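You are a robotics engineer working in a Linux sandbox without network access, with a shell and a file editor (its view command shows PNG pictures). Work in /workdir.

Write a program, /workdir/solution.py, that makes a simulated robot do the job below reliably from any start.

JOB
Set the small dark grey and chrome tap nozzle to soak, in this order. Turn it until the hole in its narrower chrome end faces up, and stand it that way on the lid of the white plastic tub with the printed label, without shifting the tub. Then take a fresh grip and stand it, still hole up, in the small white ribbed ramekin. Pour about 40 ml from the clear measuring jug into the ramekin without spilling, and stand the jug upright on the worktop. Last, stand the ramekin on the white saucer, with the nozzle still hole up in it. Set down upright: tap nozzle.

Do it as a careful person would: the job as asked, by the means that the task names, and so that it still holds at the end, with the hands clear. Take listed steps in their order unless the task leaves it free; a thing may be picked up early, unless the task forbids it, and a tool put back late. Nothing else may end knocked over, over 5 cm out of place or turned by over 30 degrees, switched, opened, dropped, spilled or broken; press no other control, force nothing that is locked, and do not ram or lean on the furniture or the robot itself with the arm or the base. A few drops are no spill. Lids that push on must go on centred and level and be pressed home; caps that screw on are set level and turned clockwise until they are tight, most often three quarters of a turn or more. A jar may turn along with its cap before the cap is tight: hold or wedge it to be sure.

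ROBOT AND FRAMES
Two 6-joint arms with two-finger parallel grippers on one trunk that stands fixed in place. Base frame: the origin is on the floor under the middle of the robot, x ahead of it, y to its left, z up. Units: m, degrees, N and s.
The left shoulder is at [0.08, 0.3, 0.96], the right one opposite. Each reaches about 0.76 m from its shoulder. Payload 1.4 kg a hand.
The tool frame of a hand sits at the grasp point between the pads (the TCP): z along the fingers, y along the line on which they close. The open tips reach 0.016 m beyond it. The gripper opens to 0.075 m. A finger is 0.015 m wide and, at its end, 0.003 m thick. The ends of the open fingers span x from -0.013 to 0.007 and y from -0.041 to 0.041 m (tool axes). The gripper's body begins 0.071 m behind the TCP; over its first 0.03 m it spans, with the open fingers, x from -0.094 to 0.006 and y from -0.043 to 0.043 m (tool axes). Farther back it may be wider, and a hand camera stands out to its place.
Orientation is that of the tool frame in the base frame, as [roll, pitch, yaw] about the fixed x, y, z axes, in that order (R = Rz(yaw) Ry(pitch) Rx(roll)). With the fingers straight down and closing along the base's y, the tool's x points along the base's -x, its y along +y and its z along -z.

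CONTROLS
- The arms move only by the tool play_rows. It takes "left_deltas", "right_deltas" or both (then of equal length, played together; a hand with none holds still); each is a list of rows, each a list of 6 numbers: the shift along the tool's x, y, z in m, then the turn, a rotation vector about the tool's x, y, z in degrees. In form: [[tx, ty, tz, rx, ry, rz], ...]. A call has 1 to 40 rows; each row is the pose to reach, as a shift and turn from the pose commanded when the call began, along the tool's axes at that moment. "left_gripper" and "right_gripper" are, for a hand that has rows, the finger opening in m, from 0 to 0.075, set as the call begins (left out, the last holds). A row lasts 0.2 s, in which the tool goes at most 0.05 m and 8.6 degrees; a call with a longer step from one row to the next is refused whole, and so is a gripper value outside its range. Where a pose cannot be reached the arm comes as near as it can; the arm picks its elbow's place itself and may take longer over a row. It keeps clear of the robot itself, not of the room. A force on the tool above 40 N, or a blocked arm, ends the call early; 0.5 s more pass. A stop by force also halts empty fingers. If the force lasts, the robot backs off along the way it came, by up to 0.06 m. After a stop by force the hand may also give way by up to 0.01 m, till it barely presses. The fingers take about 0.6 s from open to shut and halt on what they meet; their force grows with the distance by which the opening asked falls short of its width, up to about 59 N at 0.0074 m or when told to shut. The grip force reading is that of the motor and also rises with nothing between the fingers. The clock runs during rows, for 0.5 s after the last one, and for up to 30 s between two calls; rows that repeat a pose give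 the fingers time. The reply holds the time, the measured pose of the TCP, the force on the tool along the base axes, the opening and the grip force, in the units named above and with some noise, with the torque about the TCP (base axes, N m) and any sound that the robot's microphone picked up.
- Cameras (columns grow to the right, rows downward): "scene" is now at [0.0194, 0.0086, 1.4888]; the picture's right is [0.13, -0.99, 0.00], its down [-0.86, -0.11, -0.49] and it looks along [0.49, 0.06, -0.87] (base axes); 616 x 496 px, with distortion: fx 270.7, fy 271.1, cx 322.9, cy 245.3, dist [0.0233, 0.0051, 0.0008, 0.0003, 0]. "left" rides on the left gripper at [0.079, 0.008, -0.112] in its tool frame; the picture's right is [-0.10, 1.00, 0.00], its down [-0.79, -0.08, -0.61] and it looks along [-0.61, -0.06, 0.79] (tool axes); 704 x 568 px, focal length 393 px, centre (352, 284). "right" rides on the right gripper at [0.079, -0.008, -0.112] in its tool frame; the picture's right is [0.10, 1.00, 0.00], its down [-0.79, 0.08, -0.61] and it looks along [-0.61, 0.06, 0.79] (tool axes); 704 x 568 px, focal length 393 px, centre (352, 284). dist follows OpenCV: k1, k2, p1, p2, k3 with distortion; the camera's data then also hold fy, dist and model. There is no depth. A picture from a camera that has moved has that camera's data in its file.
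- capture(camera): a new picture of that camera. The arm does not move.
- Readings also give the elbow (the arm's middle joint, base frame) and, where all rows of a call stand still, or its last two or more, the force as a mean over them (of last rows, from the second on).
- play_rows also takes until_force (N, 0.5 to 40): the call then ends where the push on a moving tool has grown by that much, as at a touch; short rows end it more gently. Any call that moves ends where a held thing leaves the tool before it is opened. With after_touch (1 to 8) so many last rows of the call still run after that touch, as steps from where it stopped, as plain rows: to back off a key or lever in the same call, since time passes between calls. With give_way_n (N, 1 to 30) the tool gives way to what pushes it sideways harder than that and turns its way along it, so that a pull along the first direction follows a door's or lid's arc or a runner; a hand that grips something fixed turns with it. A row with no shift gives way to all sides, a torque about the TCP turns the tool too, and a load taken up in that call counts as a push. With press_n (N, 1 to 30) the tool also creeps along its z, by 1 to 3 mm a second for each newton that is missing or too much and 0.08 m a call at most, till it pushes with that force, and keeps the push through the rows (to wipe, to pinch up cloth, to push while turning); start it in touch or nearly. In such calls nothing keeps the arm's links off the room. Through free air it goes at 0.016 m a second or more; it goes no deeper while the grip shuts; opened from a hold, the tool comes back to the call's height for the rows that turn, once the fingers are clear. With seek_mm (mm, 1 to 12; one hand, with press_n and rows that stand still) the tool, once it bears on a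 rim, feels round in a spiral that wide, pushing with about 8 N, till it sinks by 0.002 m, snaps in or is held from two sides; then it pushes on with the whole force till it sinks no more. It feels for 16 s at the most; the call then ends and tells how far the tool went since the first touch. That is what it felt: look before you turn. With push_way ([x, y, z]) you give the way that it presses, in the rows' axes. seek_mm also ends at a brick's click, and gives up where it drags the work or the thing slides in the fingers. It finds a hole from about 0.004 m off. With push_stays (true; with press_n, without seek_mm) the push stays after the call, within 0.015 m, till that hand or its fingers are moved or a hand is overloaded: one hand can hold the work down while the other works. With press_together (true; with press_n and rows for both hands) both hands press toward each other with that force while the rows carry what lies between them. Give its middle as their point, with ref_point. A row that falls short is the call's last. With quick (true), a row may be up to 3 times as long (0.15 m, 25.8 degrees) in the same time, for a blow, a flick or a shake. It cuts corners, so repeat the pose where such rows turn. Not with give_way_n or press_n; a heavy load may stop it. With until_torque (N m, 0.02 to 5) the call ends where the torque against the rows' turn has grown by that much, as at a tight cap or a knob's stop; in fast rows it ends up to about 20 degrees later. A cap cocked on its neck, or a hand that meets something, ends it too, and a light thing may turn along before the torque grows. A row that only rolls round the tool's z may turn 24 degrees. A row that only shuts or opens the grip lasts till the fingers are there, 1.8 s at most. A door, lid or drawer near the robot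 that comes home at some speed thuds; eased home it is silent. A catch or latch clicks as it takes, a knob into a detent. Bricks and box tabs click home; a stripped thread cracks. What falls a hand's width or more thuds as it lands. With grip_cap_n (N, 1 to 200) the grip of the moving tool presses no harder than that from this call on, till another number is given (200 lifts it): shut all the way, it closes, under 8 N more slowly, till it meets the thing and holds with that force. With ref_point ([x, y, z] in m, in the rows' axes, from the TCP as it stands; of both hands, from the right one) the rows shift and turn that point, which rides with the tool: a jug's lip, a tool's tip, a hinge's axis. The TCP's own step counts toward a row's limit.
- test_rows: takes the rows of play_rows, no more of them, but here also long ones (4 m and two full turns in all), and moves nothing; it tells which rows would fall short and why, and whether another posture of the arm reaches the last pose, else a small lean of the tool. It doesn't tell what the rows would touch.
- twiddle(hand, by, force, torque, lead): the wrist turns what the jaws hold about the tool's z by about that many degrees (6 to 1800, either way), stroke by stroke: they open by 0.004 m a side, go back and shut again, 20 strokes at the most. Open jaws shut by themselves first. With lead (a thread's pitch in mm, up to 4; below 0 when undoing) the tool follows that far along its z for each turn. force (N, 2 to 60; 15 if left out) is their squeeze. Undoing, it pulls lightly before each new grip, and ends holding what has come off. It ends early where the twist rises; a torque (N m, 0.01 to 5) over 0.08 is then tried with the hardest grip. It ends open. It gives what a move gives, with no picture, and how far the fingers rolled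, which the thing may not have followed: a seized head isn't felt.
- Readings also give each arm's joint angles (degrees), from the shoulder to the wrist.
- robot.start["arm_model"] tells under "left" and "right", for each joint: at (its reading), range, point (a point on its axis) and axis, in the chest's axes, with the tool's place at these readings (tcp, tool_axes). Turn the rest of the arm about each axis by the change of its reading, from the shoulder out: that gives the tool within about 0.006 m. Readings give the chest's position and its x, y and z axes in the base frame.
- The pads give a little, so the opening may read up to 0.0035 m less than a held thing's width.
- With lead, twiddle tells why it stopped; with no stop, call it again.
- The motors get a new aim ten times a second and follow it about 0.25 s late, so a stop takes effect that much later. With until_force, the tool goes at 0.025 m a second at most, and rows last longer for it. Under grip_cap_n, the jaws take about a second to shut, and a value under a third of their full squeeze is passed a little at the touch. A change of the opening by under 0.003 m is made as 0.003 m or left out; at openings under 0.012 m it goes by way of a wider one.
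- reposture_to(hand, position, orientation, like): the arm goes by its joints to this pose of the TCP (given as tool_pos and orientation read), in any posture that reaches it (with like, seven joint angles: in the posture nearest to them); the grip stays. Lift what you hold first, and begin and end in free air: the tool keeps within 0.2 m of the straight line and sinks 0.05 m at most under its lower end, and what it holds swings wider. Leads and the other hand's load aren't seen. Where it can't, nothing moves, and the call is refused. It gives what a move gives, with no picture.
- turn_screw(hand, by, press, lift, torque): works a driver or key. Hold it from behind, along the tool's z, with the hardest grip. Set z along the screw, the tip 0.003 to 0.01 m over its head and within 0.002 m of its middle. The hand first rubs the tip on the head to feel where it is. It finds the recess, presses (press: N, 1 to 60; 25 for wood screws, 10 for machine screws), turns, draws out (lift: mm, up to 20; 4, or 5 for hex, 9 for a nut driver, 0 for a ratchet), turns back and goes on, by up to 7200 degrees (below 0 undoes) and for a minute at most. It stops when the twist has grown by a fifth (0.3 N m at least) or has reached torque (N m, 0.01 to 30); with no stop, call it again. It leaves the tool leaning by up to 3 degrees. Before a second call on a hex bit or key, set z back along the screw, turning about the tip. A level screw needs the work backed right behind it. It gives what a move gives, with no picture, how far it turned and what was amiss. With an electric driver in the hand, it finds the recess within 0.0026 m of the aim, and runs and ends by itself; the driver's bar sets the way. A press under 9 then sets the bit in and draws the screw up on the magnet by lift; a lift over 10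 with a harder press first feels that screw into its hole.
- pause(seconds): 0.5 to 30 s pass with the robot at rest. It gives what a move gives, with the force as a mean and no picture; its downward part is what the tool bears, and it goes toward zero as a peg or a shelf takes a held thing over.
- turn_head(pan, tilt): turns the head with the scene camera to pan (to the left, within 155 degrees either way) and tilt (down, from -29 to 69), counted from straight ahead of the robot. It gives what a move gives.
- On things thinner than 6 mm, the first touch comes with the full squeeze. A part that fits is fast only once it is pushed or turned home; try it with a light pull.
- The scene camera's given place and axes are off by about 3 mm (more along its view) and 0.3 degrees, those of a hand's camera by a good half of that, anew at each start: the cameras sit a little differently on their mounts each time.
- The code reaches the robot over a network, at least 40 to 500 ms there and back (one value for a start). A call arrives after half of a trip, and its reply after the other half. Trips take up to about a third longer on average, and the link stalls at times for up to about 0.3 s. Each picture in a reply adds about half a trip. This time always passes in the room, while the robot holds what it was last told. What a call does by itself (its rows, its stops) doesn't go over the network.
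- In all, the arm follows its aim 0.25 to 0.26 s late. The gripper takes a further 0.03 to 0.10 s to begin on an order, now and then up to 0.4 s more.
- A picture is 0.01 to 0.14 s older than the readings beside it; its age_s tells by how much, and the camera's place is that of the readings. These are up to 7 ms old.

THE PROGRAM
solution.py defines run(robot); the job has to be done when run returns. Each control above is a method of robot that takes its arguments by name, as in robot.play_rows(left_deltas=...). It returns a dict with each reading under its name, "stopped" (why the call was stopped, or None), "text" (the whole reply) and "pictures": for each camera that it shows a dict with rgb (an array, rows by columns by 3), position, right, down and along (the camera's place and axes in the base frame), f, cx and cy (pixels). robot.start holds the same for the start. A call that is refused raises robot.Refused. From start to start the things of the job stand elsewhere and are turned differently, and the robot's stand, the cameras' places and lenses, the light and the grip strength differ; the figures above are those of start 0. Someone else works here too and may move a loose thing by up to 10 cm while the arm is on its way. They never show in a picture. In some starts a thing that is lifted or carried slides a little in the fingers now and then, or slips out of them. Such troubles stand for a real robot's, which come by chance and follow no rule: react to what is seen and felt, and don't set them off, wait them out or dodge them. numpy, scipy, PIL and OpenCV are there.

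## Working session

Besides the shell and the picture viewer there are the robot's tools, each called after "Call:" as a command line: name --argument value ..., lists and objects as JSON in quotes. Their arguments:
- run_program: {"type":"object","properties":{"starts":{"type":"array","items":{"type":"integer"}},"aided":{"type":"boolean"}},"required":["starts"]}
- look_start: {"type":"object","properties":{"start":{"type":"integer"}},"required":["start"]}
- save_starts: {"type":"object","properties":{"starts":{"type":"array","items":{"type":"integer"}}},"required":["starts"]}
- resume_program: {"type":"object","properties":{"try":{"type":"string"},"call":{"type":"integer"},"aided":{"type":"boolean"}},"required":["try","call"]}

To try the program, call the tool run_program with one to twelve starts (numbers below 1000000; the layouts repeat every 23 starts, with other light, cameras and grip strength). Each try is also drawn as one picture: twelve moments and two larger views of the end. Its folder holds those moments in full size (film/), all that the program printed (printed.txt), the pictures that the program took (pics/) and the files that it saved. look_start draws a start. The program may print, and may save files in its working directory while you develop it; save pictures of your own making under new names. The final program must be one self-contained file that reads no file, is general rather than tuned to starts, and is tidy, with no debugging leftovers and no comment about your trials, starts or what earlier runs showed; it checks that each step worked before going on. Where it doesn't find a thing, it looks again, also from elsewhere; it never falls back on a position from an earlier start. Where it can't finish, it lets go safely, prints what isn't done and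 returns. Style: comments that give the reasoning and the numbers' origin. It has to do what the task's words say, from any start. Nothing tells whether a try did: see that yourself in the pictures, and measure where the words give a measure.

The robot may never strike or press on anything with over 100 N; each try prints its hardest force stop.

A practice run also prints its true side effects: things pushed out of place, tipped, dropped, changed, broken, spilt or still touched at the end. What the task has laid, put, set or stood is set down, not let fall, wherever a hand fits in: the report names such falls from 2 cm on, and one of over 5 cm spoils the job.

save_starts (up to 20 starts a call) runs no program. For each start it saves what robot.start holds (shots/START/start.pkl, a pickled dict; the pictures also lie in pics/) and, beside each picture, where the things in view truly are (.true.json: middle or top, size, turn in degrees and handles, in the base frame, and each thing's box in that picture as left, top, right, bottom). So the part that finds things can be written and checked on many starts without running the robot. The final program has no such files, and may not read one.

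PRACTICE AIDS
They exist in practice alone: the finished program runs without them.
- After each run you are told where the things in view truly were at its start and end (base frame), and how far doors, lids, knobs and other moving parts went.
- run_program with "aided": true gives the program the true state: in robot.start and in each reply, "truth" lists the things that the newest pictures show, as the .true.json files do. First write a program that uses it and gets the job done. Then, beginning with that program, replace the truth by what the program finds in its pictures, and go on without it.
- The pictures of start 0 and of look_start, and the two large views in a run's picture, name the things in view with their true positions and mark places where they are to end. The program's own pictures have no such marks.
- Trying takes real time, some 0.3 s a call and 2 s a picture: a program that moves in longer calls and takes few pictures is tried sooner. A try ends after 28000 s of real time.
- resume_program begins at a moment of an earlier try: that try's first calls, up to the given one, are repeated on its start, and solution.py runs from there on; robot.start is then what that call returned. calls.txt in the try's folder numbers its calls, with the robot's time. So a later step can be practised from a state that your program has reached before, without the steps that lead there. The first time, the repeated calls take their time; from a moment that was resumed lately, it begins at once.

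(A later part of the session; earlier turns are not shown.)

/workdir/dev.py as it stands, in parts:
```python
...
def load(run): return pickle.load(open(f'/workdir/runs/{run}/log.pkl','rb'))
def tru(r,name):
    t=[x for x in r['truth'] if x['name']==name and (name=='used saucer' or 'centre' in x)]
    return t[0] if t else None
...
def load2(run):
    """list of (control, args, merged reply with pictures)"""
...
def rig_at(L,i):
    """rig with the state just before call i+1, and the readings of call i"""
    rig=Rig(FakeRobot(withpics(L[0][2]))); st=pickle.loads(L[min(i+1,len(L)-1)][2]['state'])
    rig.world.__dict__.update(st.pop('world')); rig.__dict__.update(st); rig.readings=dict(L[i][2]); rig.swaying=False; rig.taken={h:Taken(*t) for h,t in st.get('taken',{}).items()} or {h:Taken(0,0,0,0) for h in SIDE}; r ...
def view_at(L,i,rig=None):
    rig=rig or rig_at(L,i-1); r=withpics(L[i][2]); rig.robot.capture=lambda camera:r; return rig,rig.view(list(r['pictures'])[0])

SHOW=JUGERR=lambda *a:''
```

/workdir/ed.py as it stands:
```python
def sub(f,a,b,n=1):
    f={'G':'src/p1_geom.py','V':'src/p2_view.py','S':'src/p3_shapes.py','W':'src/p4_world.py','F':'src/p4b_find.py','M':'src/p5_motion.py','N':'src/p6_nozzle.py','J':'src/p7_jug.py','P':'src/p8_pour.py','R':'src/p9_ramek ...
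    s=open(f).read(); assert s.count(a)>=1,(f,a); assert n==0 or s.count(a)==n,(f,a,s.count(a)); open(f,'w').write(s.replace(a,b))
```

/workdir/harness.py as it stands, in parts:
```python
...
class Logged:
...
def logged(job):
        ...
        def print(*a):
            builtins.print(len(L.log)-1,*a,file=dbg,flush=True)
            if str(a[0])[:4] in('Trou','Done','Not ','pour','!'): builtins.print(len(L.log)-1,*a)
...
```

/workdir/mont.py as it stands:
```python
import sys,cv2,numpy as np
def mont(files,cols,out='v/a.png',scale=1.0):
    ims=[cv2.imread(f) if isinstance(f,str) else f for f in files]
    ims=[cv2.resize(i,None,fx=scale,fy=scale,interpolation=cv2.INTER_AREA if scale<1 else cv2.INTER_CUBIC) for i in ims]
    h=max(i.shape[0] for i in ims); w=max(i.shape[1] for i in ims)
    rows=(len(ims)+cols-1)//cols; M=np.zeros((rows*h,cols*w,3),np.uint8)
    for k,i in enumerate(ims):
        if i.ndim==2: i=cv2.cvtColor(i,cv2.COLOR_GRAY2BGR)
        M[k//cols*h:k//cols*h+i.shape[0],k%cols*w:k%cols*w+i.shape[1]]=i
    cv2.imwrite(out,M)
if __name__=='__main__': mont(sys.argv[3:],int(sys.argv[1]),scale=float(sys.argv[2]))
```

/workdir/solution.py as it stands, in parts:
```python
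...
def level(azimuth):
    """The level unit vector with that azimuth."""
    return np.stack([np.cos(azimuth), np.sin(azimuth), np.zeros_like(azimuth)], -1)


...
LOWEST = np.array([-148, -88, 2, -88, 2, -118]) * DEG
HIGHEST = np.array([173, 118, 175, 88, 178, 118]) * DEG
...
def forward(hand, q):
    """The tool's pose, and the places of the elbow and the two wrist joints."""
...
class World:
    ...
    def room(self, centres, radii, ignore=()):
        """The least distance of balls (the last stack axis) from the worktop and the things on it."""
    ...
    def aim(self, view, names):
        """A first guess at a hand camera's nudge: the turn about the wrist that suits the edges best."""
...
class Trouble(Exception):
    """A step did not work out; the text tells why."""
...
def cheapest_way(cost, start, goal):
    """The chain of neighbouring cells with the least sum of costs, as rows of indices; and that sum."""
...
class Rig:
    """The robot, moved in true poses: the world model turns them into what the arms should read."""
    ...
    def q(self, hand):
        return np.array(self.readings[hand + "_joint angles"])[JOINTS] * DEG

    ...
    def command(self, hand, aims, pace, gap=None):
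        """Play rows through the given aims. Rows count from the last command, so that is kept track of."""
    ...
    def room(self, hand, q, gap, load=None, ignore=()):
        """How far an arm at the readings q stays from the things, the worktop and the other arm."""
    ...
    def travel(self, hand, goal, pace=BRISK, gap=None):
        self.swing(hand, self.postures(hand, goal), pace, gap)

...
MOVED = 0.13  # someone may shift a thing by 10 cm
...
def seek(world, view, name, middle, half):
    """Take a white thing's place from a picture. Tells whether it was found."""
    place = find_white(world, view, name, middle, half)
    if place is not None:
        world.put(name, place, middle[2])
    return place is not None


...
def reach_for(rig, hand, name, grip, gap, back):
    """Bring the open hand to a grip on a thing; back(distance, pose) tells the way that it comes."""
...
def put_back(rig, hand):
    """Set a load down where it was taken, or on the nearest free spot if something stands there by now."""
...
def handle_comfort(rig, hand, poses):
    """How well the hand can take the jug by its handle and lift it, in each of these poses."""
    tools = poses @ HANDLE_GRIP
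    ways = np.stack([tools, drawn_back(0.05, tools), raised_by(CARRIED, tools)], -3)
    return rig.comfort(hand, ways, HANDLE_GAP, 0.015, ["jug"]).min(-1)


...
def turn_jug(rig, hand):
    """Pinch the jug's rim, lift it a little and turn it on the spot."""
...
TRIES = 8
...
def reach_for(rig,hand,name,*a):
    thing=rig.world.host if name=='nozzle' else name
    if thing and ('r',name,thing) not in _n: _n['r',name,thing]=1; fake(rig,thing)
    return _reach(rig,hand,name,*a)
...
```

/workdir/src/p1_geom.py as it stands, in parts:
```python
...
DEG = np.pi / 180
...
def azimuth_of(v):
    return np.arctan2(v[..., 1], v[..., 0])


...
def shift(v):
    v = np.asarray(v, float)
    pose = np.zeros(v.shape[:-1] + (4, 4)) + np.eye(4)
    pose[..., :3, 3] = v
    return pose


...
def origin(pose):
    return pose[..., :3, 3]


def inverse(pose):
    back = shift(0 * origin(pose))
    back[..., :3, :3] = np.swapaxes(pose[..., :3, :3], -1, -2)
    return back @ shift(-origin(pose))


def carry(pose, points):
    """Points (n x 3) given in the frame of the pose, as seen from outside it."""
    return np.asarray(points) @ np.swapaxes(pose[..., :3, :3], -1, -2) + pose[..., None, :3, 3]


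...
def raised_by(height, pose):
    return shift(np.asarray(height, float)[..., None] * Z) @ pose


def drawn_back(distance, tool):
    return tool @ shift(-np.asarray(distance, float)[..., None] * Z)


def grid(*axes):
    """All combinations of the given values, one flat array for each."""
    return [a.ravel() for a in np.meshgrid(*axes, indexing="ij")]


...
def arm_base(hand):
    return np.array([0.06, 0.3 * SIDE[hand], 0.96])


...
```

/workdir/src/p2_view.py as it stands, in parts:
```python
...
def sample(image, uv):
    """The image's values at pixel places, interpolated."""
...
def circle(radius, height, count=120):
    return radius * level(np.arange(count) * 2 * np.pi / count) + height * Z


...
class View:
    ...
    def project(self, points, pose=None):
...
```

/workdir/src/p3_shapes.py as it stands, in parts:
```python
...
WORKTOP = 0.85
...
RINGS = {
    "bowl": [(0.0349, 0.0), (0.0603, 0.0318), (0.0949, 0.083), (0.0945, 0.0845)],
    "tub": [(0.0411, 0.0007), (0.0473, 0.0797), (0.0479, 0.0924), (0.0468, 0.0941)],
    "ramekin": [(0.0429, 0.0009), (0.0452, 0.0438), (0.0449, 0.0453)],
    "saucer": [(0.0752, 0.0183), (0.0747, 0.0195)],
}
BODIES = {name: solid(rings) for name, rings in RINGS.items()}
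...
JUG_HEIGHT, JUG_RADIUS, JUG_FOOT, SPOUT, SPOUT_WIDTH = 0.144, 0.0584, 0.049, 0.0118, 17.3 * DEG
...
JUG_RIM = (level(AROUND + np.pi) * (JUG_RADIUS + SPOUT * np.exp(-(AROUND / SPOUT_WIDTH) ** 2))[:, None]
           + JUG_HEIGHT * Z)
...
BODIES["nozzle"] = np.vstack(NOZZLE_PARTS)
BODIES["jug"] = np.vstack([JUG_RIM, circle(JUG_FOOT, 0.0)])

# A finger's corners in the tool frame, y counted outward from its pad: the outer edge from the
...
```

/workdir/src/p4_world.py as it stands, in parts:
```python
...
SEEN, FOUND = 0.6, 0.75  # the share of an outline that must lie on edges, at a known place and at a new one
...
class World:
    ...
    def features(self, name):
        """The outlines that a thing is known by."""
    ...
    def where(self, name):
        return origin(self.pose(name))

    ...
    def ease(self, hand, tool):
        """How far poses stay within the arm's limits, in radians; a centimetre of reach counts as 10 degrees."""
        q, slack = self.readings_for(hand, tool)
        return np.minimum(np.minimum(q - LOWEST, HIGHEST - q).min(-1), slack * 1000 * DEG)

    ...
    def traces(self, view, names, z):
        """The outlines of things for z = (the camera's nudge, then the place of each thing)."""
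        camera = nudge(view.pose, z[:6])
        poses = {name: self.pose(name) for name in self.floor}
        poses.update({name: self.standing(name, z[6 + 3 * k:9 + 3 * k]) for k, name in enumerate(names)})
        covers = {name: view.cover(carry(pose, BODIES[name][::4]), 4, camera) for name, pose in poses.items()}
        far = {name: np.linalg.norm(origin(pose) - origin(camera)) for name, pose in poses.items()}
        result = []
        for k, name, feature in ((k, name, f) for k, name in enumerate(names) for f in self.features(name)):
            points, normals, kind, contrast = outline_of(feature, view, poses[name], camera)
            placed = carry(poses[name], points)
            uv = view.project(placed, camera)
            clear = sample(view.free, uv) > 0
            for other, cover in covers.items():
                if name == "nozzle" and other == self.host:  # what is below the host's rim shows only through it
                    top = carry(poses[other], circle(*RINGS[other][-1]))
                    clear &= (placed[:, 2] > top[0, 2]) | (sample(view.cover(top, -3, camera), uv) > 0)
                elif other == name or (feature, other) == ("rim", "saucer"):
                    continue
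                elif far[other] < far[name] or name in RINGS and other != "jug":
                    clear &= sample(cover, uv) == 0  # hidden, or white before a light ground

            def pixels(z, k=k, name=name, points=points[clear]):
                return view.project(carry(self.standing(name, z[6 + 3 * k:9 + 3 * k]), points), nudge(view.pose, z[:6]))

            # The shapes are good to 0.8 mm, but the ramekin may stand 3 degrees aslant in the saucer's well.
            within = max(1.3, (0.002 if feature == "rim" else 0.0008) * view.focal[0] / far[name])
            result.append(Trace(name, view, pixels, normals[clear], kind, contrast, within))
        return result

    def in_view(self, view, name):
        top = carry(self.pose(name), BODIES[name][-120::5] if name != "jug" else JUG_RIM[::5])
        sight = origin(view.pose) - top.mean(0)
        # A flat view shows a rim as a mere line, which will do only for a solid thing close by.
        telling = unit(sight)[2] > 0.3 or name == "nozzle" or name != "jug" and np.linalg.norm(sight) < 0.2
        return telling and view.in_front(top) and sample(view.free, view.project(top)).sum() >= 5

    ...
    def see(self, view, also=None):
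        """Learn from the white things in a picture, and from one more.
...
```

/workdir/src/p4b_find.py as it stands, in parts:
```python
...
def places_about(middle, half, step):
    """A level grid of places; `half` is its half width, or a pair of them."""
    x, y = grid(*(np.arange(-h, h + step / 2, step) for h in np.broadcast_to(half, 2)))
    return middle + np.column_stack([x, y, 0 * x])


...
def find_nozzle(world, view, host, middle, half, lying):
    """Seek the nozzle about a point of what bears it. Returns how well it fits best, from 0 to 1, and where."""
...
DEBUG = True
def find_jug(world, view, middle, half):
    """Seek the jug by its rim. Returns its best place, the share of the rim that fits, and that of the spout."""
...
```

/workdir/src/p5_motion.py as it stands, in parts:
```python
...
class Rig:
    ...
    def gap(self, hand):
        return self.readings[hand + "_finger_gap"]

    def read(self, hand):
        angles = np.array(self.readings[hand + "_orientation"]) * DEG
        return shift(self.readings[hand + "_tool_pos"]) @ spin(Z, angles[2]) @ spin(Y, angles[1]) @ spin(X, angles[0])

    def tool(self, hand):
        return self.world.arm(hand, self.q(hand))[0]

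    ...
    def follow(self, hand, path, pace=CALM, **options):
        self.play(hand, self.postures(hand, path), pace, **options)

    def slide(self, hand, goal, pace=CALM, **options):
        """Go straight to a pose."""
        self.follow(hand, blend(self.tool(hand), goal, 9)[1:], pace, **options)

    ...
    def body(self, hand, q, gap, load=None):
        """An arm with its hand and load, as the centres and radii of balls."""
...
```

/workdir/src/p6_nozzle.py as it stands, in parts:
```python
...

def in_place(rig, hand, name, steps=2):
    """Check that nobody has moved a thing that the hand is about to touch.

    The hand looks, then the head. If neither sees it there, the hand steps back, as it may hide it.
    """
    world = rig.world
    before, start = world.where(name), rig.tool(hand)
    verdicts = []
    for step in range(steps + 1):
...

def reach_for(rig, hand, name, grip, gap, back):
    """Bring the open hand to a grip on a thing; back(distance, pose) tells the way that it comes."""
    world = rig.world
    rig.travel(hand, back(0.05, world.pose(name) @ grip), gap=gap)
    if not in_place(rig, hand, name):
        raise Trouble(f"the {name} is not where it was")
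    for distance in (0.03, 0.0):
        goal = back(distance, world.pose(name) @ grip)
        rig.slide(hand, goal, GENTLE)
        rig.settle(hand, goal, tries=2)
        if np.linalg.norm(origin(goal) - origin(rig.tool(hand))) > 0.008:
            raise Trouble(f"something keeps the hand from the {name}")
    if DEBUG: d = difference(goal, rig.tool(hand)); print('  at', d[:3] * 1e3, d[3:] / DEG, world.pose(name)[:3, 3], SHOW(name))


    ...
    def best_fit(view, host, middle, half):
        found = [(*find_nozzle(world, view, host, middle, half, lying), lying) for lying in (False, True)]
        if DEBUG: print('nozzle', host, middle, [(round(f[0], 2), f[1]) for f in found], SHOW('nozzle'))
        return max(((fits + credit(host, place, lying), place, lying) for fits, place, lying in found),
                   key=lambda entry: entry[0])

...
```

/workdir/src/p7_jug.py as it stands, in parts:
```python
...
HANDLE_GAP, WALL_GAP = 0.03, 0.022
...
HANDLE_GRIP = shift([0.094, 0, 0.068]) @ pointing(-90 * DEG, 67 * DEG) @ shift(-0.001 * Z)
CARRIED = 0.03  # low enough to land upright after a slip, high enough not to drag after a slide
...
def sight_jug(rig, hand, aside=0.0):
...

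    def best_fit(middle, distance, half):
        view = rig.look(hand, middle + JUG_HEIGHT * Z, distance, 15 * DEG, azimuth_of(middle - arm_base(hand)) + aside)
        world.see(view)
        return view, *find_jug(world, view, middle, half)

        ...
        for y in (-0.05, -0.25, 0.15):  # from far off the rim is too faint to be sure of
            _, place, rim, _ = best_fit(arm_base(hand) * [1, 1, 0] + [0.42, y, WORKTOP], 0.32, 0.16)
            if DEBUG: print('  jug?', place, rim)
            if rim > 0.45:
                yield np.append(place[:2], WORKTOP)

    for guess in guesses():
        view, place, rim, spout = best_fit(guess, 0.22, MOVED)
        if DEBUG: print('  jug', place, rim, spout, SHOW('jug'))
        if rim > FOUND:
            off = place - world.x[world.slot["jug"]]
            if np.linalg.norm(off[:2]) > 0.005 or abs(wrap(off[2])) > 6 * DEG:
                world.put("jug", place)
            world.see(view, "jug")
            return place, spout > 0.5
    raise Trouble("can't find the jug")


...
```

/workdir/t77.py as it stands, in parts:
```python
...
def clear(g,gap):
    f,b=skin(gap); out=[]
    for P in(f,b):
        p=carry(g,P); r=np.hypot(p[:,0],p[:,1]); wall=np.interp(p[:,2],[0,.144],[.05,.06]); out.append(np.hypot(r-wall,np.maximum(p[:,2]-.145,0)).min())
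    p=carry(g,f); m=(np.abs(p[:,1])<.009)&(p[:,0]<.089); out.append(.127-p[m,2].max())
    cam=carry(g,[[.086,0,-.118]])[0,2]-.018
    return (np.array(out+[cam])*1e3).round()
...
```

View /workdir/v/a.png

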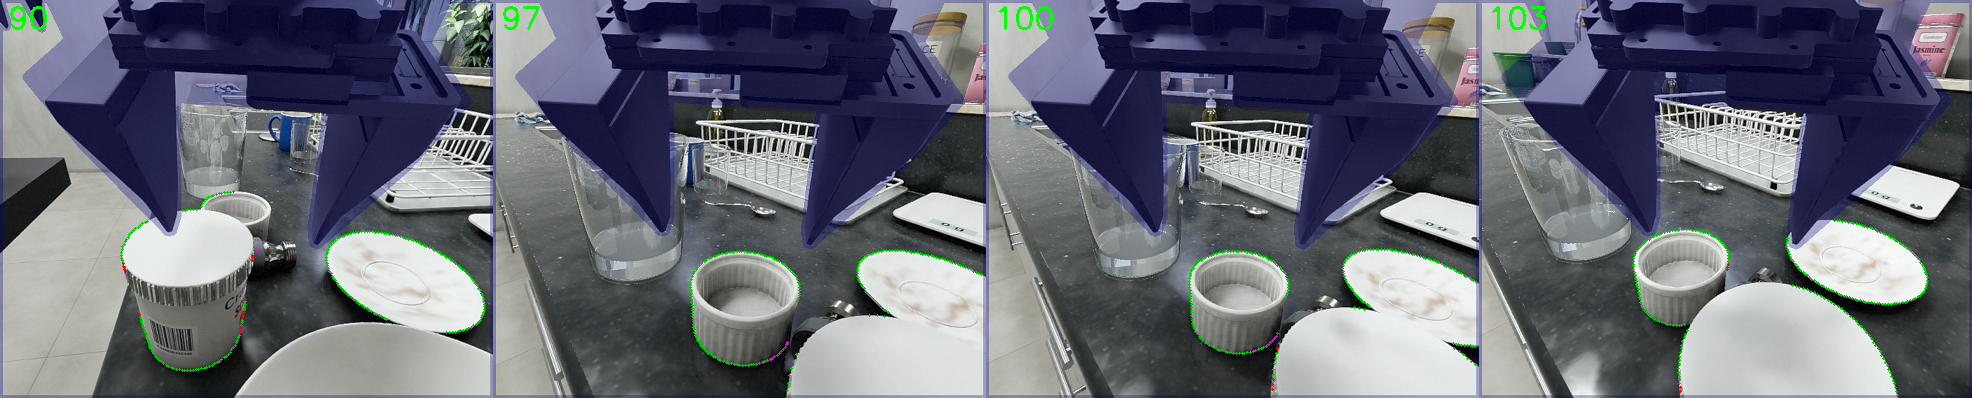

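```bash
cd /workdir && python3 - <<'E'
from ed import sub
s=open('src/p6_nozzle.py').read()
a=s.index('def in_place'); b=s.index('def reach_for')
new='''def step_aside(rig, hand, view, name):
    """Shift the hand to where its camera sees a thing past the fingers and their load, if there is such a place."""
    world = rig.world
    offsets = 0.04 * np.stack(grid(range(-4, 5), range(-4, 5), range(3)), -1)
    lengths = np.linalg.norm(offsets, axis=1)
    edge = carry(world.pose(name), TOP_EDGES[name])
    shown = sample(view.free, view.project(edge, shift(offsets) @ view.pose)).mean(-1)
    ways = shift(offsets[:, None] * np.linspace(0, 1, 7)[:, None]) @ rig.tool(hand)
    comfort = rig.comfort(hand, ways, rig.gap(hand), 0.03, load=rig.held.get(hand))
    able = (comfort >= np.minimum(comfort[:, :1] - 0.03, 0.6)).all(-1) & (lengths > 0.05)
    if DEBUG: k = np.argmax(np.where(able, np.minimum(shown, 0.7) - 2 * lengths, -np.inf)); print('   aside', offsets[k], shown[k], able.sum())
    if able.any():
        rig.follow(hand, ways[np.argmax(np.where(able, np.minimum(shown, 0.7) - 2 * lengths, -np.inf))])


def in_place(rig, hand, name, steps=2):
    """Check that nobody has moved a thing that the hand is about to touch.

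    The hand looks, then the head. If neither sees it there, the hand steps aside, as it may hide it.
    """
    world = rig.world
    before, way, verdicts = world.where(name), [], []

    def look(camera):
        view = rig.view(camera)
        seen = world.see(view, name)
        if seen.get(name) is False and "fallen" in world.features(name):  # its glint tells more than its edges
            seen[name] = find_nozzle(world, view, None, np.append(before[:2], WORKTOP), 0.004, True)[0] > 0.45
        verdicts.extend(seen[thing] for thing in (name, name == "nozzle" and world.host) if thing in seen)
        if DEBUG and (not any(verdicts) or way or camera != hand): print('  confirm', name, camera, len(way), seen, (world.where(name) - before)[:2] * 1e3)
        return view

    while True:
        view = look(hand)
        if not any(verdicts):
            look("scene")
        if any(verdicts) or len(way) == steps:
            break
        way.append(rig.tool(hand))
        step_aside(rig, hand, view, name)
    if verdicts and not any(verdicts) or np.linalg.norm(world.where(name) - before) > 0.015:
        return False
    for pose in reversed(way):
        rig.slide(hand, pose)
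    return True  # or it was hidden all along: then only the touch will tell


'''
open('src/p6_nozzle.py','w').write(s[:a]+new+s[b:])
sub('S','''BODIES["jug"] = np.vstack([JUG_RIM, circle(JUG_FOOT, 0.0)])
''','''BODIES["jug"] = np.vstack([circle(JUG_FOOT, 0.0), JUG_RIM])
TOP_EDGES = {name: body[-120::5] for name, body in BODIES.items()}
''')
sub('W','top = carry(self.pose(name), BODIES[name][-120::5] if name != "jug" else JUG_RIM[::5])','top = carry(self.pose(name), TOP_EDGES[name])')
sub('W','''                elif far[other] < far[name] or name in RINGS and other != "jug":
                    clear &= sample(cover, uv) == 0  # hidden, or white before a light ground''','''                elif far[other] < far[name] or name != "nozzle" and other != "jug":
                    clear &= sample(cover, uv) == 0  # hidden, or light before a light ground''')
sub('J','''    def best_fit(middle, distance, half):
        view = rig.look(hand, middle + JUG_HEIGHT * Z, distance, 15 * DEG, azimuth_of(middle - arm_base(hand)) + aside)
''','''    def best_fit(middle, distance, half, side=aside):
        view = rig.look(hand, middle + JUG_HEIGHT * Z, distance, 15 * DEG, azimuth_of(middle - arm_base(hand)) + side)
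''')
sub('J','''        if DEBUG: print('  jug', place, rim, spout, SHOW('jug'))
''','''        if 0.45 < rim <= FOUND:  # light things behind it may break up the rim, so look from another side
            view, place, rim, spout = best_fit(np.append(place[:2], WORKTOP), 0.22, 0.03, aside + 30 * DEG)
        if DEBUG: print('  jug', place, rim, spout, SHOW('jug'))
''')
E
cat > t99.py <<'E'
from dev import *
import dev
# replay jug sightings
for run in sys.argv[1:]:
    L,_=load2(run); out=[]
    for l in open(f'runs/{run}/dbg.txt'):
        w=l.split()
        if w[1] not in('jug','jug?'): continue
        i=int(w[0]); rig,v=view_at(L,i); W=rig.world; W.see(v); p=np.array(l.split('[')[1].split(']')[0].split(),float); old=float(l.split(']')[1].split()[0])
        t=tru(L[i][2],'measuring jug'); true=t is not None and np.linalg.norm(p[:2]-t['centre'][:2])<.03
        pl,rim,sp=find_jug(W,v,np.r_[p[:2],WORKTOP],.13); true2=t is not None and pl is not None and np.linalg.norm(pl[:2]-t['centre'][:2])<.03
        out.append(f"{i}{w[1][3:]}:{'+' if true else '-'}{old:.2f}>{'+' if true2 else '-'}{rim:.2f}")
    print(run,' '.join(out),flush=True)
E
python3 t99.py 035_start136 035_start137 030_start13{0,1,2,3}
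```

```text
035_start136 14?:+0.73>+0.86 17:+0.85>+0.92 300:+0.69>+0.84 303?:+0.72>+0.85 306:+0.73>+0.85 309?:+0.69>+0.60 312:+0.68>+0.83 315?:-0.37>-0.36 323:+0.69>+0.84 326?:+0.74>+0.87 329:+0.75>+0.90 332?:+0.70>+0.61 335:+0.76>+0.87 338:+0.97>+0.97 353:+0.54>+0.71 356?:-0.63>-0.63 359:-0.56>-0.56 362?:+0.67>+0.79 365:+0.58>+0.69 368?:-0.36>-0.42 376:+0.58>+0.64 379?:-0.60>-0.55 382:-0.58>-0.57 385?:+0.63>+0.76 388:+0.62>+0.70 391?:-0.35>-0.44 399:+0.55>+0.64 402?:-0.64>-0.59 405:-0.62>-0.61 408?:+0.68>+0.77 411:+0.62>+0.78 414?:-0.44>-0.43 422:+0.56>+0.60 425?:-0.61>-0.57 428:-0.59>-0.58 431?:+0.66>+0.77 434:+0.61>+0.66 437?:-0.46>-0.45 440:-0.42>-0.31 448:+0.53>+0.64 451?:-0.63>-0.62 454:-0.54>-0.49 457?:+0.62>+0.77 460:+0.60>+0.69 463?:-0.41>-0.41
035_start137 14?:+0.99>+0.99 17:+0.97>+0.97 202:+0.97>+0.97 205:+0.98>+0.98 220:+1.00>+1.00 223:+1.00>+1.00 241:+0.97>+0.97 244:+0.98>+0.98 331:+0.99>+0.98
030_start130 14?:+0.86>+0.86 17:+0.96>+0.96 86:+0.95>+0.95 89:+0.99>+0.99 108:+0.93>+0.93 111:+0.96>+0.96 197:+0.95>+0.95
030_start131 14?:+0.76>+0.78 17:+0.85>+0.85 86:+0.89>+0.93 89:+0.96>+0.96 172:+0.89>+0.91
030_start132 14?:+0.68>+0.68 17:+0.86>+0.87 92:+0.89>+0.89 95:+0.93>+0.80 98:+0.93>+0.93 117:+0.84>+0.85 120:+0.92>+0.92 123:+0.82>+0.82 216:+0.88>+0.88
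030_start133 14?:+1.00>+1.00 17:+0.99>+0.99 88:+0.97>+0.97 91:+0.95>+0.95 180:+1.00>+1.00
```

```bash
cd /workdir && cat src/p*.py harness.py e14.py > solution.py
```

```text
(no output)
```

Call:
run_program --starts '[131,136,128]' --aided true

```text
start 131: the program ran to its end; ended at 741 s after 373 calls; force stops 0; side effects: none; picture: runs/036_start131/film.png
truly, at the start (base frame, m): tap nozzle middle [0.555, -0.202, 0.876], turned 159.0 degrees; tub lid middle [0.457, -0.028, 0.936], turned 160.0 degrees; ramekin top [0.508, 0.109, 0.858], turned 105.0 degrees; measuring jug middle [0.479, 0.277, 0.922], turned 107.0 degrees; ramekin middle [0.508, 0.109, 0.873], turned 105.0 degrees; right worktop top [0.72, -0.05, 0.85], turned -90.0 degrees; used saucer top [0.672, 0.0, 0.856], turned -15.0 degrees; noodle bowl middle [0.55, -0.2, 0.892], turned -90.0 degrees; scouring paste tub middle [0.457, -0.028, 0.896], turned 160.0 degrees; rice bowl middle [0.52, -0.61, 0.884], turned -90.0 degrees; teaspoon middle [0.685, 0.305, 0.857], turned -68.0 degrees; top drawer middle [0.674, 0.35, 0.734], slid to 0.0 (shut 0.0, open 0.575); tumbler middle [0.715, 0.425, 0.896], turned -90.0 degrees; left food cupboard door middle [0.429, -0.151, 0.486], turned to 0.0 degrees (shut 0.0, open 108.0)
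truly, at the end (base frame, m): tap nozzle middle [0.677, 0.001, 0.893], turned -39.0 degrees; tub lid middle [0.457, -0.028, 0.936], turned 160.0 degrees; ramekin top [0.673, 0.0, 0.864], turned 117.0 degrees; measuring jug middle [0.472, 0.28, 0.922], turned 105.0 degrees; ramekin middle [0.673, 0.0, 0.879], turned 117.0 degrees; right worktop top [0.72, -0.05, 0.85], turned -90.0 degrees; used saucer top [0.672, 0.0, 0.856], turned -15.0 degrees
truly, parts that move: top drawer slides from 0 (shut) to 575 (open) mm: 0 at the start, 0 to 0 on the way, 0 at the end; left food cupboard door turns from 0 (shut) to 108 (open) degrees: 0 at the start, 0 to 0 on the way, 0 at the end; kettle switch turns from 0 (shut) to 14 (open) degrees: 0 at the start, 0 to 0 on the way, 0 at the end; kettle lid turns from 0 (shut) to 82 (open) degrees: -0 at the start, -0 to -0 on the way, -0 at the end; kitchen scale tare button slides from 0 (shut) to 2 (open) mm: -0 at the start, -0 to -0 on the way, -0 at the end; electric pot heat dial turns from 210 (shut) to 0 (open) degrees: 210 at the start, 210 to 210 on the way, 210 at the end; second drawer slides from 0 (shut) to 575 (open) mm: 0 at the start, 0 to 0 on the way, 0 at the end
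27 ! fake bowl [-60. -40.]
39 Trouble (stand the nozzle hole up on the tub's lid): the nozzle is not where it was.
56 ! fake tub [54.  4.]
106 ! fake tub [46. 24.]
118 Trouble (stand the nozzle in the ramekin): the nozzle is not where it was.
134 ! fake ramekin [-46.  -1.]
178 ! fake jug [-8. 31.]
190 Trouble (pour 40 ml into the ramekin and stand the jug up): the jug is not where it was.
209 ! fake ramekin [-26.  67.]
293 poured 43.96800000000005 jug:[0.472, 0.28, 0.922] y105 t0
299 ! fake ramekin [-4. 31.]
311 Trouble (stand the ramekin on the saucer): the ramekin is not where it was.
326 ! fake saucer [ 4. 30.]
333 Trouble (stand the ramekin on the saucer): the saucer is not where it was.
373 Done.

start 136: the program ran to its end; ended at 789 s after 320 calls; force stops 0; side effects: measuring jug tipped; spilled 161 ml or g; something was spilt; picture: runs/036_start136/film.png
truly, at the start (base frame, m): tap nozzle middle [0.505, -0.402, 0.876], turned 159.0 degrees; tub lid middle [0.378, -0.178, 0.936], turned -47.0 degrees; ramekin top [0.413, -0.032, 0.858], turned -126.0 degrees; measuring jug middle [0.452, 0.139, 0.922], turned 85.0 degrees; ramekin middle [0.413, -0.032, 0.873], turned -126.0 degrees; right worktop top [0.67, -0.25, 0.85], turned -90.0 degrees; used saucer top [0.609, -0.099, 0.856], turned -98.0 degrees; mug middle [0.645, 0.32, 0.897], turned 145.0 degrees; sink plug middle [0.638, 0.433, 0.865], turned -90.0 degrees; tumbler middle [0.665, 0.225, 0.896], turned -90.0 degrees; noodle bowl middle [0.5, -0.4, 0.892], turned -90.0 degrees; rice bowl middle [0.47, -0.81, 0.884], turned -90.0 degrees; top drawer middle [0.624, 0.15, 0.734], slid to 0.0 (shut 0.0, open 0.575); teaspoon middle [0.635, 0.105, 0.857], turned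 -68.0 degrees; sponge middle [0.76, 0.435, 0.866]; second drawer middle [0.624, 0.15, 0.6], slid to 0.0 (shut 0.0, open 0.575)
truly, at the end (base frame, m): tap nozzle middle [0.417, -0.031, 0.887], turned 60.0 degrees; tub lid middle [0.378, -0.178, 0.936], turned -47.0 degrees; ramekin top [0.413, -0.032, 0.858], turned -126.0 degrees; measuring jug middle [0.358, 0.097, 0.898], turned 136.0 degrees; ramekin middle [0.413, -0.032, 0.873], turned -126.0 degrees; right worktop top [0.67, -0.25, 0.85], turned -90.0 degrees; used saucer top [0.609, -0.099, 0.856], turned -98.0 degrees; mug middle [0.645, 0.32, 0.897], turned 145.0 degrees; sink plug middle [0.638, 0.433, 0.865], turned -90.0 degrees
truly, parts that move: top drawer slides from 0 (shut) to 575 (open) mm: 0 at the start, 0 to 0 on the way, 0 at the end; second drawer slides from 0 (shut) to 575 (open) mm: 0 at the start, 0 to 0 on the way, 0 at the end; right food cupboard door turns from 0 (shut) to 108 (open) degrees: 0 at the start, 0 to 0 on the way, 0 at the end; kettle switch turns from 0 (shut) to 14 (open) degrees: 0 at the start, 0 to 0 on the way, 0 at the end; kettle lid turns from 0 (shut) to 82 (open) degrees: -0 at the start, -0 to -0 on the way, -0 at the end; kitchen scale tare button slides from 0 (shut) to 2 (open) mm: -0 at the start, -0 to -0 on the way, -0 at the end
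27 ! fake bowl [25. 82.]
39 Trouble (stand the nozzle hole up on the tub's lid): the nozzle is not where it was.
55 ! fake tub [63. 23.]
99 ! fake tub [ 53. -37.]
111 Trouble (stand the nozzle in the ramekin): the nozzle is not where it was.
127 ! fake ramekin [70. 29.]
165 ! fake jug [-19. -53.]
166 Trouble (pour 40 ml into the ramekin and stand the jug up): the left hand didn't get where it was sent.
172 Trouble (pour 40 ml into the ramekin and stand the jug up): the left hand didn't get where it was sent.
201 Trouble (pour 40 ml into the ramekin and stand the jug up): can't find the jug.
224 Trouble (pour 40 ml into the ramekin and stand the jug up): can't find the jug.
247 Trouble (pour 40 ml into the ramekin and stand the jug up): can't find the jug.
270 Trouble (pour 40 ml into the ramekin and stand the jug up): can't find the jug.
296 Trouble (pour 40 ml into the ramekin and stand the jug up): can't find the jug.
319 Trouble (pour 40 ml into the ramekin and stand the jug up): can't find the jug.
320 Not done: pour 40 ml into the ramekin and stand the jug up; stand the ramekin on the saucer; check the result.

start 128: the program ran to its end; ended at 914 s after 410 calls; force stops 0; side effects: none; picture: runs/036_start128/film.png
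truly, at the start (base frame, m): tap nozzle middle [0.555, -0.302, 0.876], turned 159.0 degrees; tub lid middle [0.494, -0.118, 0.936], turned 167.0 degrees; ramekin top [0.546, 0.066, 0.858], turned -178.0 degrees; measuring jug middle [0.476, 0.331, 0.922], turned 161.0 degrees; ramekin middle [0.546, 0.066, 0.873], turned -178.0 degrees; right worktop top [0.72, -0.15, 0.85], turned -90.0 degrees; used saucer top [0.68, 0.0, 0.856], turned -90.0 degrees; noodle bowl middle [0.55, -0.3, 0.892], turned -90.0 degrees; scouring paste tub middle [0.494, -0.118, 0.896], turned 167.0 degrees; teaspoon middle [0.685, 0.205, 0.857], turned -68.0 degrees; top drawer middle [0.674, 0.25, 0.734], slid to 0.0 (shut 0.0, open 0.575); left food cupboard door middle [0.429, -0.251, 0.486], turned to 0.0 degrees (shut 0.0, open 108.0); tumbler middle [0.715, 0.325, 0.896], turned -90.0 degrees; mug middle [0.695, 0.42, 0.897], turned 145.0 degrees
truly, at the end (base frame, m): tap nozzle middle [0.698, -0.003, 0.893], turned -50.0 degrees; tub lid middle [0.494, -0.118, 0.936], turned 167.0 degrees; ramekin top [0.684, 0.001, 0.864], turned 178.0 degrees; measuring jug middle [0.472, 0.333, 0.922], turned 162.0 degrees; ramekin middle [0.684, 0.001, 0.879], turned 178.0 degrees; right worktop top [0.72, -0.15, 0.85], turned -90.0 degrees; used saucer top [0.683, 0.001, 0.856], turned -88.0 degrees
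truly, parts that move: top drawer slides from 0 (shut) to 575 (open) mm: 0 at the start, 0 to 0 on the way, 0 at the end; left food cupboard door turns from 0 (shut) to 108 (open) degrees: 0 at the start, 0 to 0 on the way, 0 at the end; kettle switch turns from 0 (shut) to 14 (open) degrees: 0 at the start, 0 to 0 on the way, 0 at the end; kettle lid turns from 0 (shut) to 82 (open) degrees: -0 at the start, -0 to -0 on the way, -0 at the end; kitchen scale tare button slides from 0 (shut) to 2 (open) mm: -0 at the start, -0 to -0 on the way, -0 at the end; electric pot heat dial turns from 210 (shut) to 0 (open) degrees: 210 at the start, 210 to 210 on the way, 210 at the end; second drawer slides from 0 (shut) to 575 (open) mm: 0 at the start, 0 to 0 on the way, 0 at the end
27 ! fake bowl [-51. -58.]
39 Trouble (stand the nozzle hole up on the tub's lid): the nozzle is not where it was.
57 ! fake tub [-32.  63.]
107 ! fake tub [-60.  12.]
119 Trouble (stand the nozzle in the ramekin): the nozzle is not where it was.
136 ! fake ramekin [-17.  60.]
180 ! fake jug [38. -7.]
181 Trouble (pour 40 ml into the ramekin and stand the jug up): the left hand didn't get where it was sent.
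182 Trouble in letting go: the left hand didn't get where it was sent.
213 ! fake ramekin [-80.  12.]
296 poured 43.00800000000005 jug:[0.472, 0.333, 0.922] y162 t0
302 ! fake ramekin [-45. -50.]
314 Trouble (stand the ramekin on the saucer): the ramekin is not where it was.
331 ! fake saucer [-33.  79.]
337 Trouble (stand the ramekin on the saucer): the saucer is not where it was.
337 Trouble in letting go: there is no clear way for the ramekin.
337 Trouble in letting go: there is no clear way for the ramekin.
337 Trouble in letting go: there is no clear way for the ramekin.
370 Trouble (stand the ramekin on the saucer): can't get a clear view of the ramekin.
410 Done.
```

```bash
cd /workdir && cat > t100.py <<'E'
from dev import *
import dev
L,_=load2('036_start128'); rig=rig_at(L,337); W=rig.world; print(rig.held.keys(),{n:W.where(n).round(3) for n in W.floor})
hand=list(rig.held)[0]; name,hold=rig.held[hand]; place=rig.taken[hand].pose; print(origin(place),origin(rig.load(hand)))
offsets = places_about(np.zeros(3), 0.08, 0.01); places = shift(offsets) @ place
c = rig.comfort(hand, places @ inverse(hold), HANDLE_GAP, 0.015, ["worktop"], (name, hold)); k=np.argmax(np.minimum(c, 0.6) - 3 * np.linalg.norm(offsets, axis=1)); print(offsets[k],c[k])
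for P in (rig.load(hand),raised_by(CARRIED,places[k])): print(rig.comfort(hand,(P@inverse(hold))[None],.01,.03,['worktop'],(name,hold)), W.ease(hand,P@inverse(hold))/DEG)
for d in sorted(glob.glob('runs/030*')+glob.glob('runs/025*')):
    log,_=pickle.load(open(d+'/log.pkl','rb'))
    for l in open(d+'/dbg.txt'):
        w=l.split()
        if w[1]=='gap' and 'jug' in l and .008<float(w[2])<.011:
            st=pickle.loads(log[int(w[0])][2]['state']); W=World.__new__(World); W.__dict__.update(st['world']); P=W.pose('jug')@HANDLE_GRIP
            print(d[5:],[(W.ease('left',raised_by(h,drawn_back(b,P)))/DEG).round() for b in(.05,.02) for h in(0,.06,.09,.11,.14)]); break
E
python3 t100.py | sed 's/np.float64//g'
```

```text
dict_keys(['right']) {'bowl': array([ 0.552, -0.303,  0.85 ]), 'saucer': array([0.649, 0.076, 0.85 ]), 'tub': array([ 0.496, -0.121,  0.85 ]), 'jug': array([0.486, 0.326, 0.85 ])}
[0.5478 0.0626 0.85  ] [0.6457 0.0759 0.8755]
[-0.03 -0.    0.  ] 0.8000000615914662
[0.083] 1.2443487248728902
[0.5891] 56.338383953381594
025_start118 [(17.0), (29.0), (35.0), (40.0), (47.0), (20.0), (30.0), (36.0), (40.0), (47.0)]
025_start119 [(42.0), (45.0), (45.0), (45.0), (45.0), (44.0), (48.0), (48.0), (48.0), (48.0)]
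025_start120 [(29.0), (39.0), (39.0), (39.0), (39.0), (29.0), (39.0), (43.0), (43.0), (43.0)]
025_start121 [(21.0), (32.0), (38.0), (42.0), (49.0), (25.0), (34.0), (39.0), (43.0), (50.0)]
025_start122 [(28.0), (37.0), (43.0), (47.0), (54.0), (31.0), (40.0), (45.0), (49.0), (55.0)]
025_start123 [(27.0), (27.0), (27.0), (27.0), (27.0), (30.0), (30.0), (30.0), (30.0), (30.0)]
025_start124 [(17.0), (30.0), (33.0), (33.0), (33.0), (16.0), (27.0), (34.0), (38.0), (39.0)]
025_start125 [(26.0), (36.0), (42.0), (46.0), (53.0), (28.0), (38.0), (43.0), (47.0), (54.0)]
030_start126 [(22.0), (32.0), (38.0), (42.0), (49.0), (25.0), (34.0), (40.0), (44.0), (50.0)]
030_start127 [(29.0), (29.0), (29.0), (29.0), (29.0), (31.0), (31.0), (31.0), (31.0), (31.0)]
030_start128 [(19.0), (11.0), (5.0), (0.0), (-6.0), (19.0), (19.0), (19.0), (15.0), (8.0)]
030_start129 [(28.0), (39.0), (45.0), (47.0), (48.0), (31.0), (40.0), (45.0), (49.0), (51.0)]
030_start130 [(26.0), (35.0), (41.0), (45.0), (52.0), (30.0), (38.0), (44.0), (48.0), (54.0)]
030_start131 [(23.0), (33.0), (39.0), (44.0), (50.0), (27.0), (36.0), (41.0), (45.0), (52.0)]
030_start132 [(18.0), (7.0), (0.0), (-5.0), (-12.0), (21.0), (20.0), (14.0), (9.0), (2.0)]
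030_start133 [(14.0), (26.0), (33.0), (38.0), (45.0), (16.0), (27.0), (33.0), (37.0), (44.0)]
030_start134 [(31.0), (31.0), (31.0), (31.0), (31.0), (34.0), (34.0), (34.0), (34.0), (34.0)]
030_start135 [(37.0), (37.0), (37.0), (37.0), (37.0), (40.0), (40.0), (40.0), (40.0), (40.0)]
```

```bash
cd /workdir && python3 - <<'E'
from ed import sub
sub('M','''        cost[comfort < 0.1] = np.inf
        chain, total = cheapest_way(cost.reshape(shape), (0, 6, 0, 3), (count, 6, 0, 3))
''','''        cost = np.where(comfort < 0.1, np.inf, cost).reshape(shape)
        cost[0, 6, 0, 3] = 1  # however tight it is where the load is, it can leave
        chain, total = cheapest_way(cost, (0, 6, 0, 3), (count, 6, 0, 3))
''')
sub('M','''        self.command(hand, np.clip(aims, LOWEST, HIGHEST), pace, gap)
        miss = way[-1] - self.q(hand)
        if np.linalg.norm(origin(forward(hand, way[-1])[0]) - origin(self.read(hand))) > 0.04:
            self.aim[hand] = self.aim[hand] - miss  # softness doesn't explain that much
            raise Trouble(f"the {hand} hand didn't get where it was sent")
        if learn:  # only a part of it, as friction scatters
            self.rest[hand] = self.rest[hand] + 0.6 * miss
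''','''        aims = np.vstack([self.aim[hand], np.clip(aims, LOWEST, HIGHEST)])
        self.command(hand, aims[1:], pace, gap)
        if np.linalg.norm(origin(forward(hand, way[-1])[0]) - origin(self.read(hand))) > 0.04:
            self.command(hand, aims[-2::-1], pace)  # softness doesn't explain that much, so back out
            raise Trouble(f"the {hand} hand didn't get where it was sent")
        if learn:  # only a part of it, as friction scatters
            self.rest[hand] = self.rest[hand] + 0.6 * (way[-1] - self.q(hand))
''')
sub('J','''        if handle_comfort(rig, hand, world.pose("jug")) > 0.6:
            reach_for(rig, hand, "jug", HANDLE_GRIP, HANDLE_GAP, drawn_back)
            rig.take(hand, "jug", (0.005, 0.013), 200)
            return
        turn_jug(rig, hand)
    raise Trouble("the jug's handle stays out of reach")
''','''        if handle_comfort(rig, hand, world.pose("jug")) > 0.6:
            break
        turn_jug(rig, hand)
    else:
        raise Trouble("the jug's handle stays out of reach")
    # The hand comes down close beside the jug, so it halts just above the rim's height to look once more.
    above = raised_by(0.11, drawn_back([0.05, 0.02, -0.01], world.pose("jug") @ HANDLE_GRIP))
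    rig.travel(hand, above[np.argmax(np.minimum(world.ease(hand, above), 5 * DEG))], gap=HANDLE_GAP)
    if not in_place(rig, hand, "jug"):
        raise Trouble("the jug is not where it was")
    reach_for(rig, hand, "jug", HANDLE_GRIP, HANDLE_GAP, drawn_back)
    rig.take(hand, "jug", (0.005, 0.013), 200)
''')
sub('N','''def survey(rig, names):''','''def glance(rig, lost=()):
    """Look with the head, and follow up the white things that seem moved, but for those already given up as lost."""
    world, view = rig.world, rig.view("scene")
    seen = world.see(view)
    for name in seen:
        if not seen[name] and name not in lost:
            seek(world, view, name, world.where(name), MOVED)
    return view, seen


def survey(rig, names):''')
sub('N','''        view = rig.view("scene")
        seen = world.see(view)
        names = [name for name in names if not seen.get(name)]
        for name in names:
            world.floor.pop(name, None)
        for name in set(seen) - set(names):
            if not seen[name]:  # not asked for, but it seems to have been moved
                seek(world, view, name, world.where(name), MOVED)
''','''        view, seen = glance(rig, names)
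        names = [name for name in names if not seen.get(name)]
        for name in names:
            world.floor.pop(name, None)
''')
sub('R','''                if hand in rig.held:
                    put_back(rig, hand)
''','''                if hand in rig.held:
                    glance(rig)
                    put_back(rig, hand)
''')
sub('R','''        for _ in range(TRIES):
            try:
                step(rig)
                break
''','''        for _ in range(TRIES):
            try:
                if rig.held:
                    raise Trouble("a hand is still full")
                step(rig)
                break
''')
E
cat > e14.py <<'E'
_rng=np.random.default_rng(1); _n={}
def fake(rig,name):
    W=rig.world; p=W.where(name); r={'bowl':.095,'tub':.05,'ramekin':.046,'saucer':.075,'jug':.06}[name]; h={'bowl':.08,'tub':.08,'ramekin':.04,'saucer':.015,'jug':.06}[name]
    for _ in range(400):
        d=_rng.uniform(.03,.09)*level(np.array(_rng.uniform(0,6.3))); c=p+d
        if (.42<c[0]<.56 or name=='saucer' and .55<c[0]<p[0]+.005) and W.room((circle(r,h,24)+c)[None],0.,[name,'nozzle','worktop'])[0]>.01: break
    else: print('!','no fake for',name); return
    W.x[W.slot[name][:2]]+=d[:2]
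    if W.host==name: W.x[W.slot['nozzle'][:2]]+=d[:2]
    print('!','fake',name,(d[:2]*1e3).round())
_loc=locate_jug
def locate_jug(rig,hand):
    _loc(rig,hand)
    if handle_comfort(rig,hand,rig.world.pose('jug'))>.6 and 'j' not in _n: _n['j']=1; fake(rig,'jug')
_take=Rig.take
def take(rig,hand,name,widths,*a):
    host=rig.world.host; _take(rig,hand,name,widths,*a)
    thing={'nozzle':None,'jug':None,'ramekin':'saucer'}[name]
    if thing and ('t',name,thing) not in _n: _n['t',name,thing]=1; fake(rig,thing)
Rig.take=take
_job=run
def job(robot):
    global _rng; _n.clear(); _rng=np.random.default_rng(int(robot.start['left_tool_pos'][0]*1e4)); _job(robot)
run=logged(job)
E
cat src/p*.py harness.py e14.py > solution.py
```

```text
(no output)
```

Call:
run_program --starts '[136,132]' --aided true

```text
start 136: the program ran to its end; ended at 624 s after 258 calls; force stops 0; side effects: none; picture: runs/037_start136/film.png
truly, at the start (base frame, m): tap nozzle middle [0.505, -0.402, 0.876], turned 159.0 degrees; tub lid middle [0.378, -0.178, 0.936], turned -47.0 degrees; ramekin top [0.413, -0.032, 0.858], turned -126.0 degrees; measuring jug middle [0.452, 0.139, 0.922], turned 85.0 degrees; ramekin middle [0.413, -0.032, 0.873], turned -126.0 degrees; right worktop top [0.67, -0.25, 0.85], turned -90.0 degrees; used saucer top [0.609, -0.099, 0.856], turned -98.0 degrees; mug middle [0.645, 0.32, 0.897], turned 145.0 degrees; sink plug middle [0.638, 0.433, 0.865], turned -90.0 degrees; tumbler middle [0.665, 0.225, 0.896], turned -90.0 degrees; noodle bowl middle [0.5, -0.4, 0.892], turned -90.0 degrees; rice bowl middle [0.47, -0.81, 0.884], turned -90.0 degrees; top drawer middle [0.624, 0.15, 0.734], slid to 0.0 (shut 0.0, open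 0.575); teaspoon middle [0.635, 0.105, 0.857], turned -68.0 degrees; sponge middle [0.76, 0.435, 0.866]; second drawer middle [0.624, 0.15, 0.6], slid to 0.0 (shut 0.0, open 0.575)
truly, at the end (base frame, m): tap nozzle middle [0.612, -0.097, 0.895], turned 68.0 degrees; tub lid middle [0.378, -0.178, 0.936], turned -47.0 degrees; ramekin top [0.611, -0.102, 0.866], turned -130.0 degrees; measuring jug middle [0.454, 0.141, 0.922], turned 83.0 degrees; ramekin middle [0.61, -0.101, 0.881], turned -130.0 degrees; right worktop top [0.67, -0.25, 0.85], turned -90.0 degrees; used saucer top [0.609, -0.099, 0.856], turned -98.0 degrees
truly, parts that move: top drawer slides from 0 (shut) to 575 (open) mm: 0 at the start, 0 to 0 on the way, 0 at the end; second drawer slides from 0 (shut) to 575 (open) mm: 0 at the start, 0 to 0 on the way, 0 at the end; right food cupboard door turns from 0 (shut) to 108 (open) degrees: 0 at the start, 0 to 0 on the way, 0 at the end; kettle switch turns from 0 (shut) to 14 (open) degrees: 0 at the start, 0 to 0 on the way, 0 at the end; kettle lid turns from 0 (shut) to 82 (open) degrees: -0 at the start, -0 to -0 on the way, -0 at the end; kitchen scale tare button slides from 0 (shut) to 2 (open) mm: -0 at the start, -0 to -0 on the way, -0 at the end
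93 ! fake jug [25. 82.]
105 Trouble (pour 40 ml into the ramekin and stand the jug up): the jug is not where it was.
208 poured 39.16800000000005 jug:[0.454, 0.141, 0.922] y83 t0
222 ! fake saucer [-47.  10.]
225 Trouble (stand the ramekin on the saucer): the ramekin slipped out of the right hand.
258 Done.

start 132: the program ran to its end; ended at 678 s after 332 calls; force stops 0; side effects: none; picture: runs/037_start132/film.png
truly, at the start (base frame, m): tap nozzle middle [0.555, -0.302, 0.876], turned 159.0 degrees; tub lid middle [0.534, -0.132, 0.936], turned -153.0 degrees; ramekin top [0.423, 0.042, 0.858], turned 169.0 degrees; measuring jug middle [0.531, 0.289, 0.922], turned -89.0 degrees; ramekin middle [0.423, 0.042, 0.873], turned 169.0 degrees; right worktop top [0.72, -0.15, 0.85], turned -90.0 degrees; used saucer top [0.709, -0.055, 0.856], turned 4.0 degrees; noodle bowl middle [0.55, -0.3, 0.892], turned -90.0 degrees; scouring paste tub middle [0.534, -0.132, 0.896], turned -153.0 degrees; top drawer middle [0.674, 0.25, 0.734], slid to 0.0 (shut 0.0, open 0.575); teaspoon middle [0.685, 0.205, 0.857], turned -68.0 degrees; tumbler middle [0.715, 0.325, 0.896], turned -90.0 degrees; mug middle [0.695, 0.42, 0.897], turned 145.0 degrees; left food cupboard door middle [0.429, -0.251, 0.486], turned to 0.0 degrees (shut 0.0, open 108.0); sink plug middle [0.688, 0.533, 0.865], turned -90.0 degrees
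truly, at the end (base frame, m): tap nozzle middle [0.713, -0.054, 0.896], turned -41.0 degrees; tub lid middle [0.534, -0.133, 0.936], turned -154.0 degrees; ramekin top [0.717, -0.054, 0.867], turned -180.0 degrees; measuring jug middle [0.505, 0.308, 0.922], turned 159.0 degrees; ramekin middle [0.715, -0.054, 0.882], turned -180.0 degrees; right worktop top [0.72, -0.15, 0.85], turned -90.0 degrees; used saucer top [0.707, -0.054, 0.856], turned 9.0 degrees
truly, parts that move: top drawer slides from 0 (shut) to 575 (open) mm: 0 at the start, 0 to 0 on the way, 0 at the end; left food cupboard door turns from 0 (shut) to 108 (open) degrees: 0 at the start, 0 to 0 on the way, 0 at the end; kettle switch turns from 0 (shut) to 14 (open) degrees: 0 at the start, 0 to 0 on the way, 0 at the end; kitchen scale tare button slides from 0 (shut) to 2 (open) mm: -0 at the start, -0 to -0 on the way, -0 at the end; kettle lid turns from 0 (shut) to 82 (open) degrees: -0 at the start, -0 to -0 on the way, -0 at the end; second drawer slides from 0 (shut) to 575 (open) mm: 0 at the start, 0 to 0 on the way, 0 at the end
120 ! fake jug [-26.  51.]
132 Trouble (pour 40 ml into the ramekin and stand the jug up): the jug is not where it was.
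269 poured 43.96800000000005 jug:[0.505, 0.308, 0.922] y159 t0
282 ! fake saucer [-26. -37.]
288 Trouble (stand the ramekin on the saucer): the saucer is not where it was.
332 Done.
```

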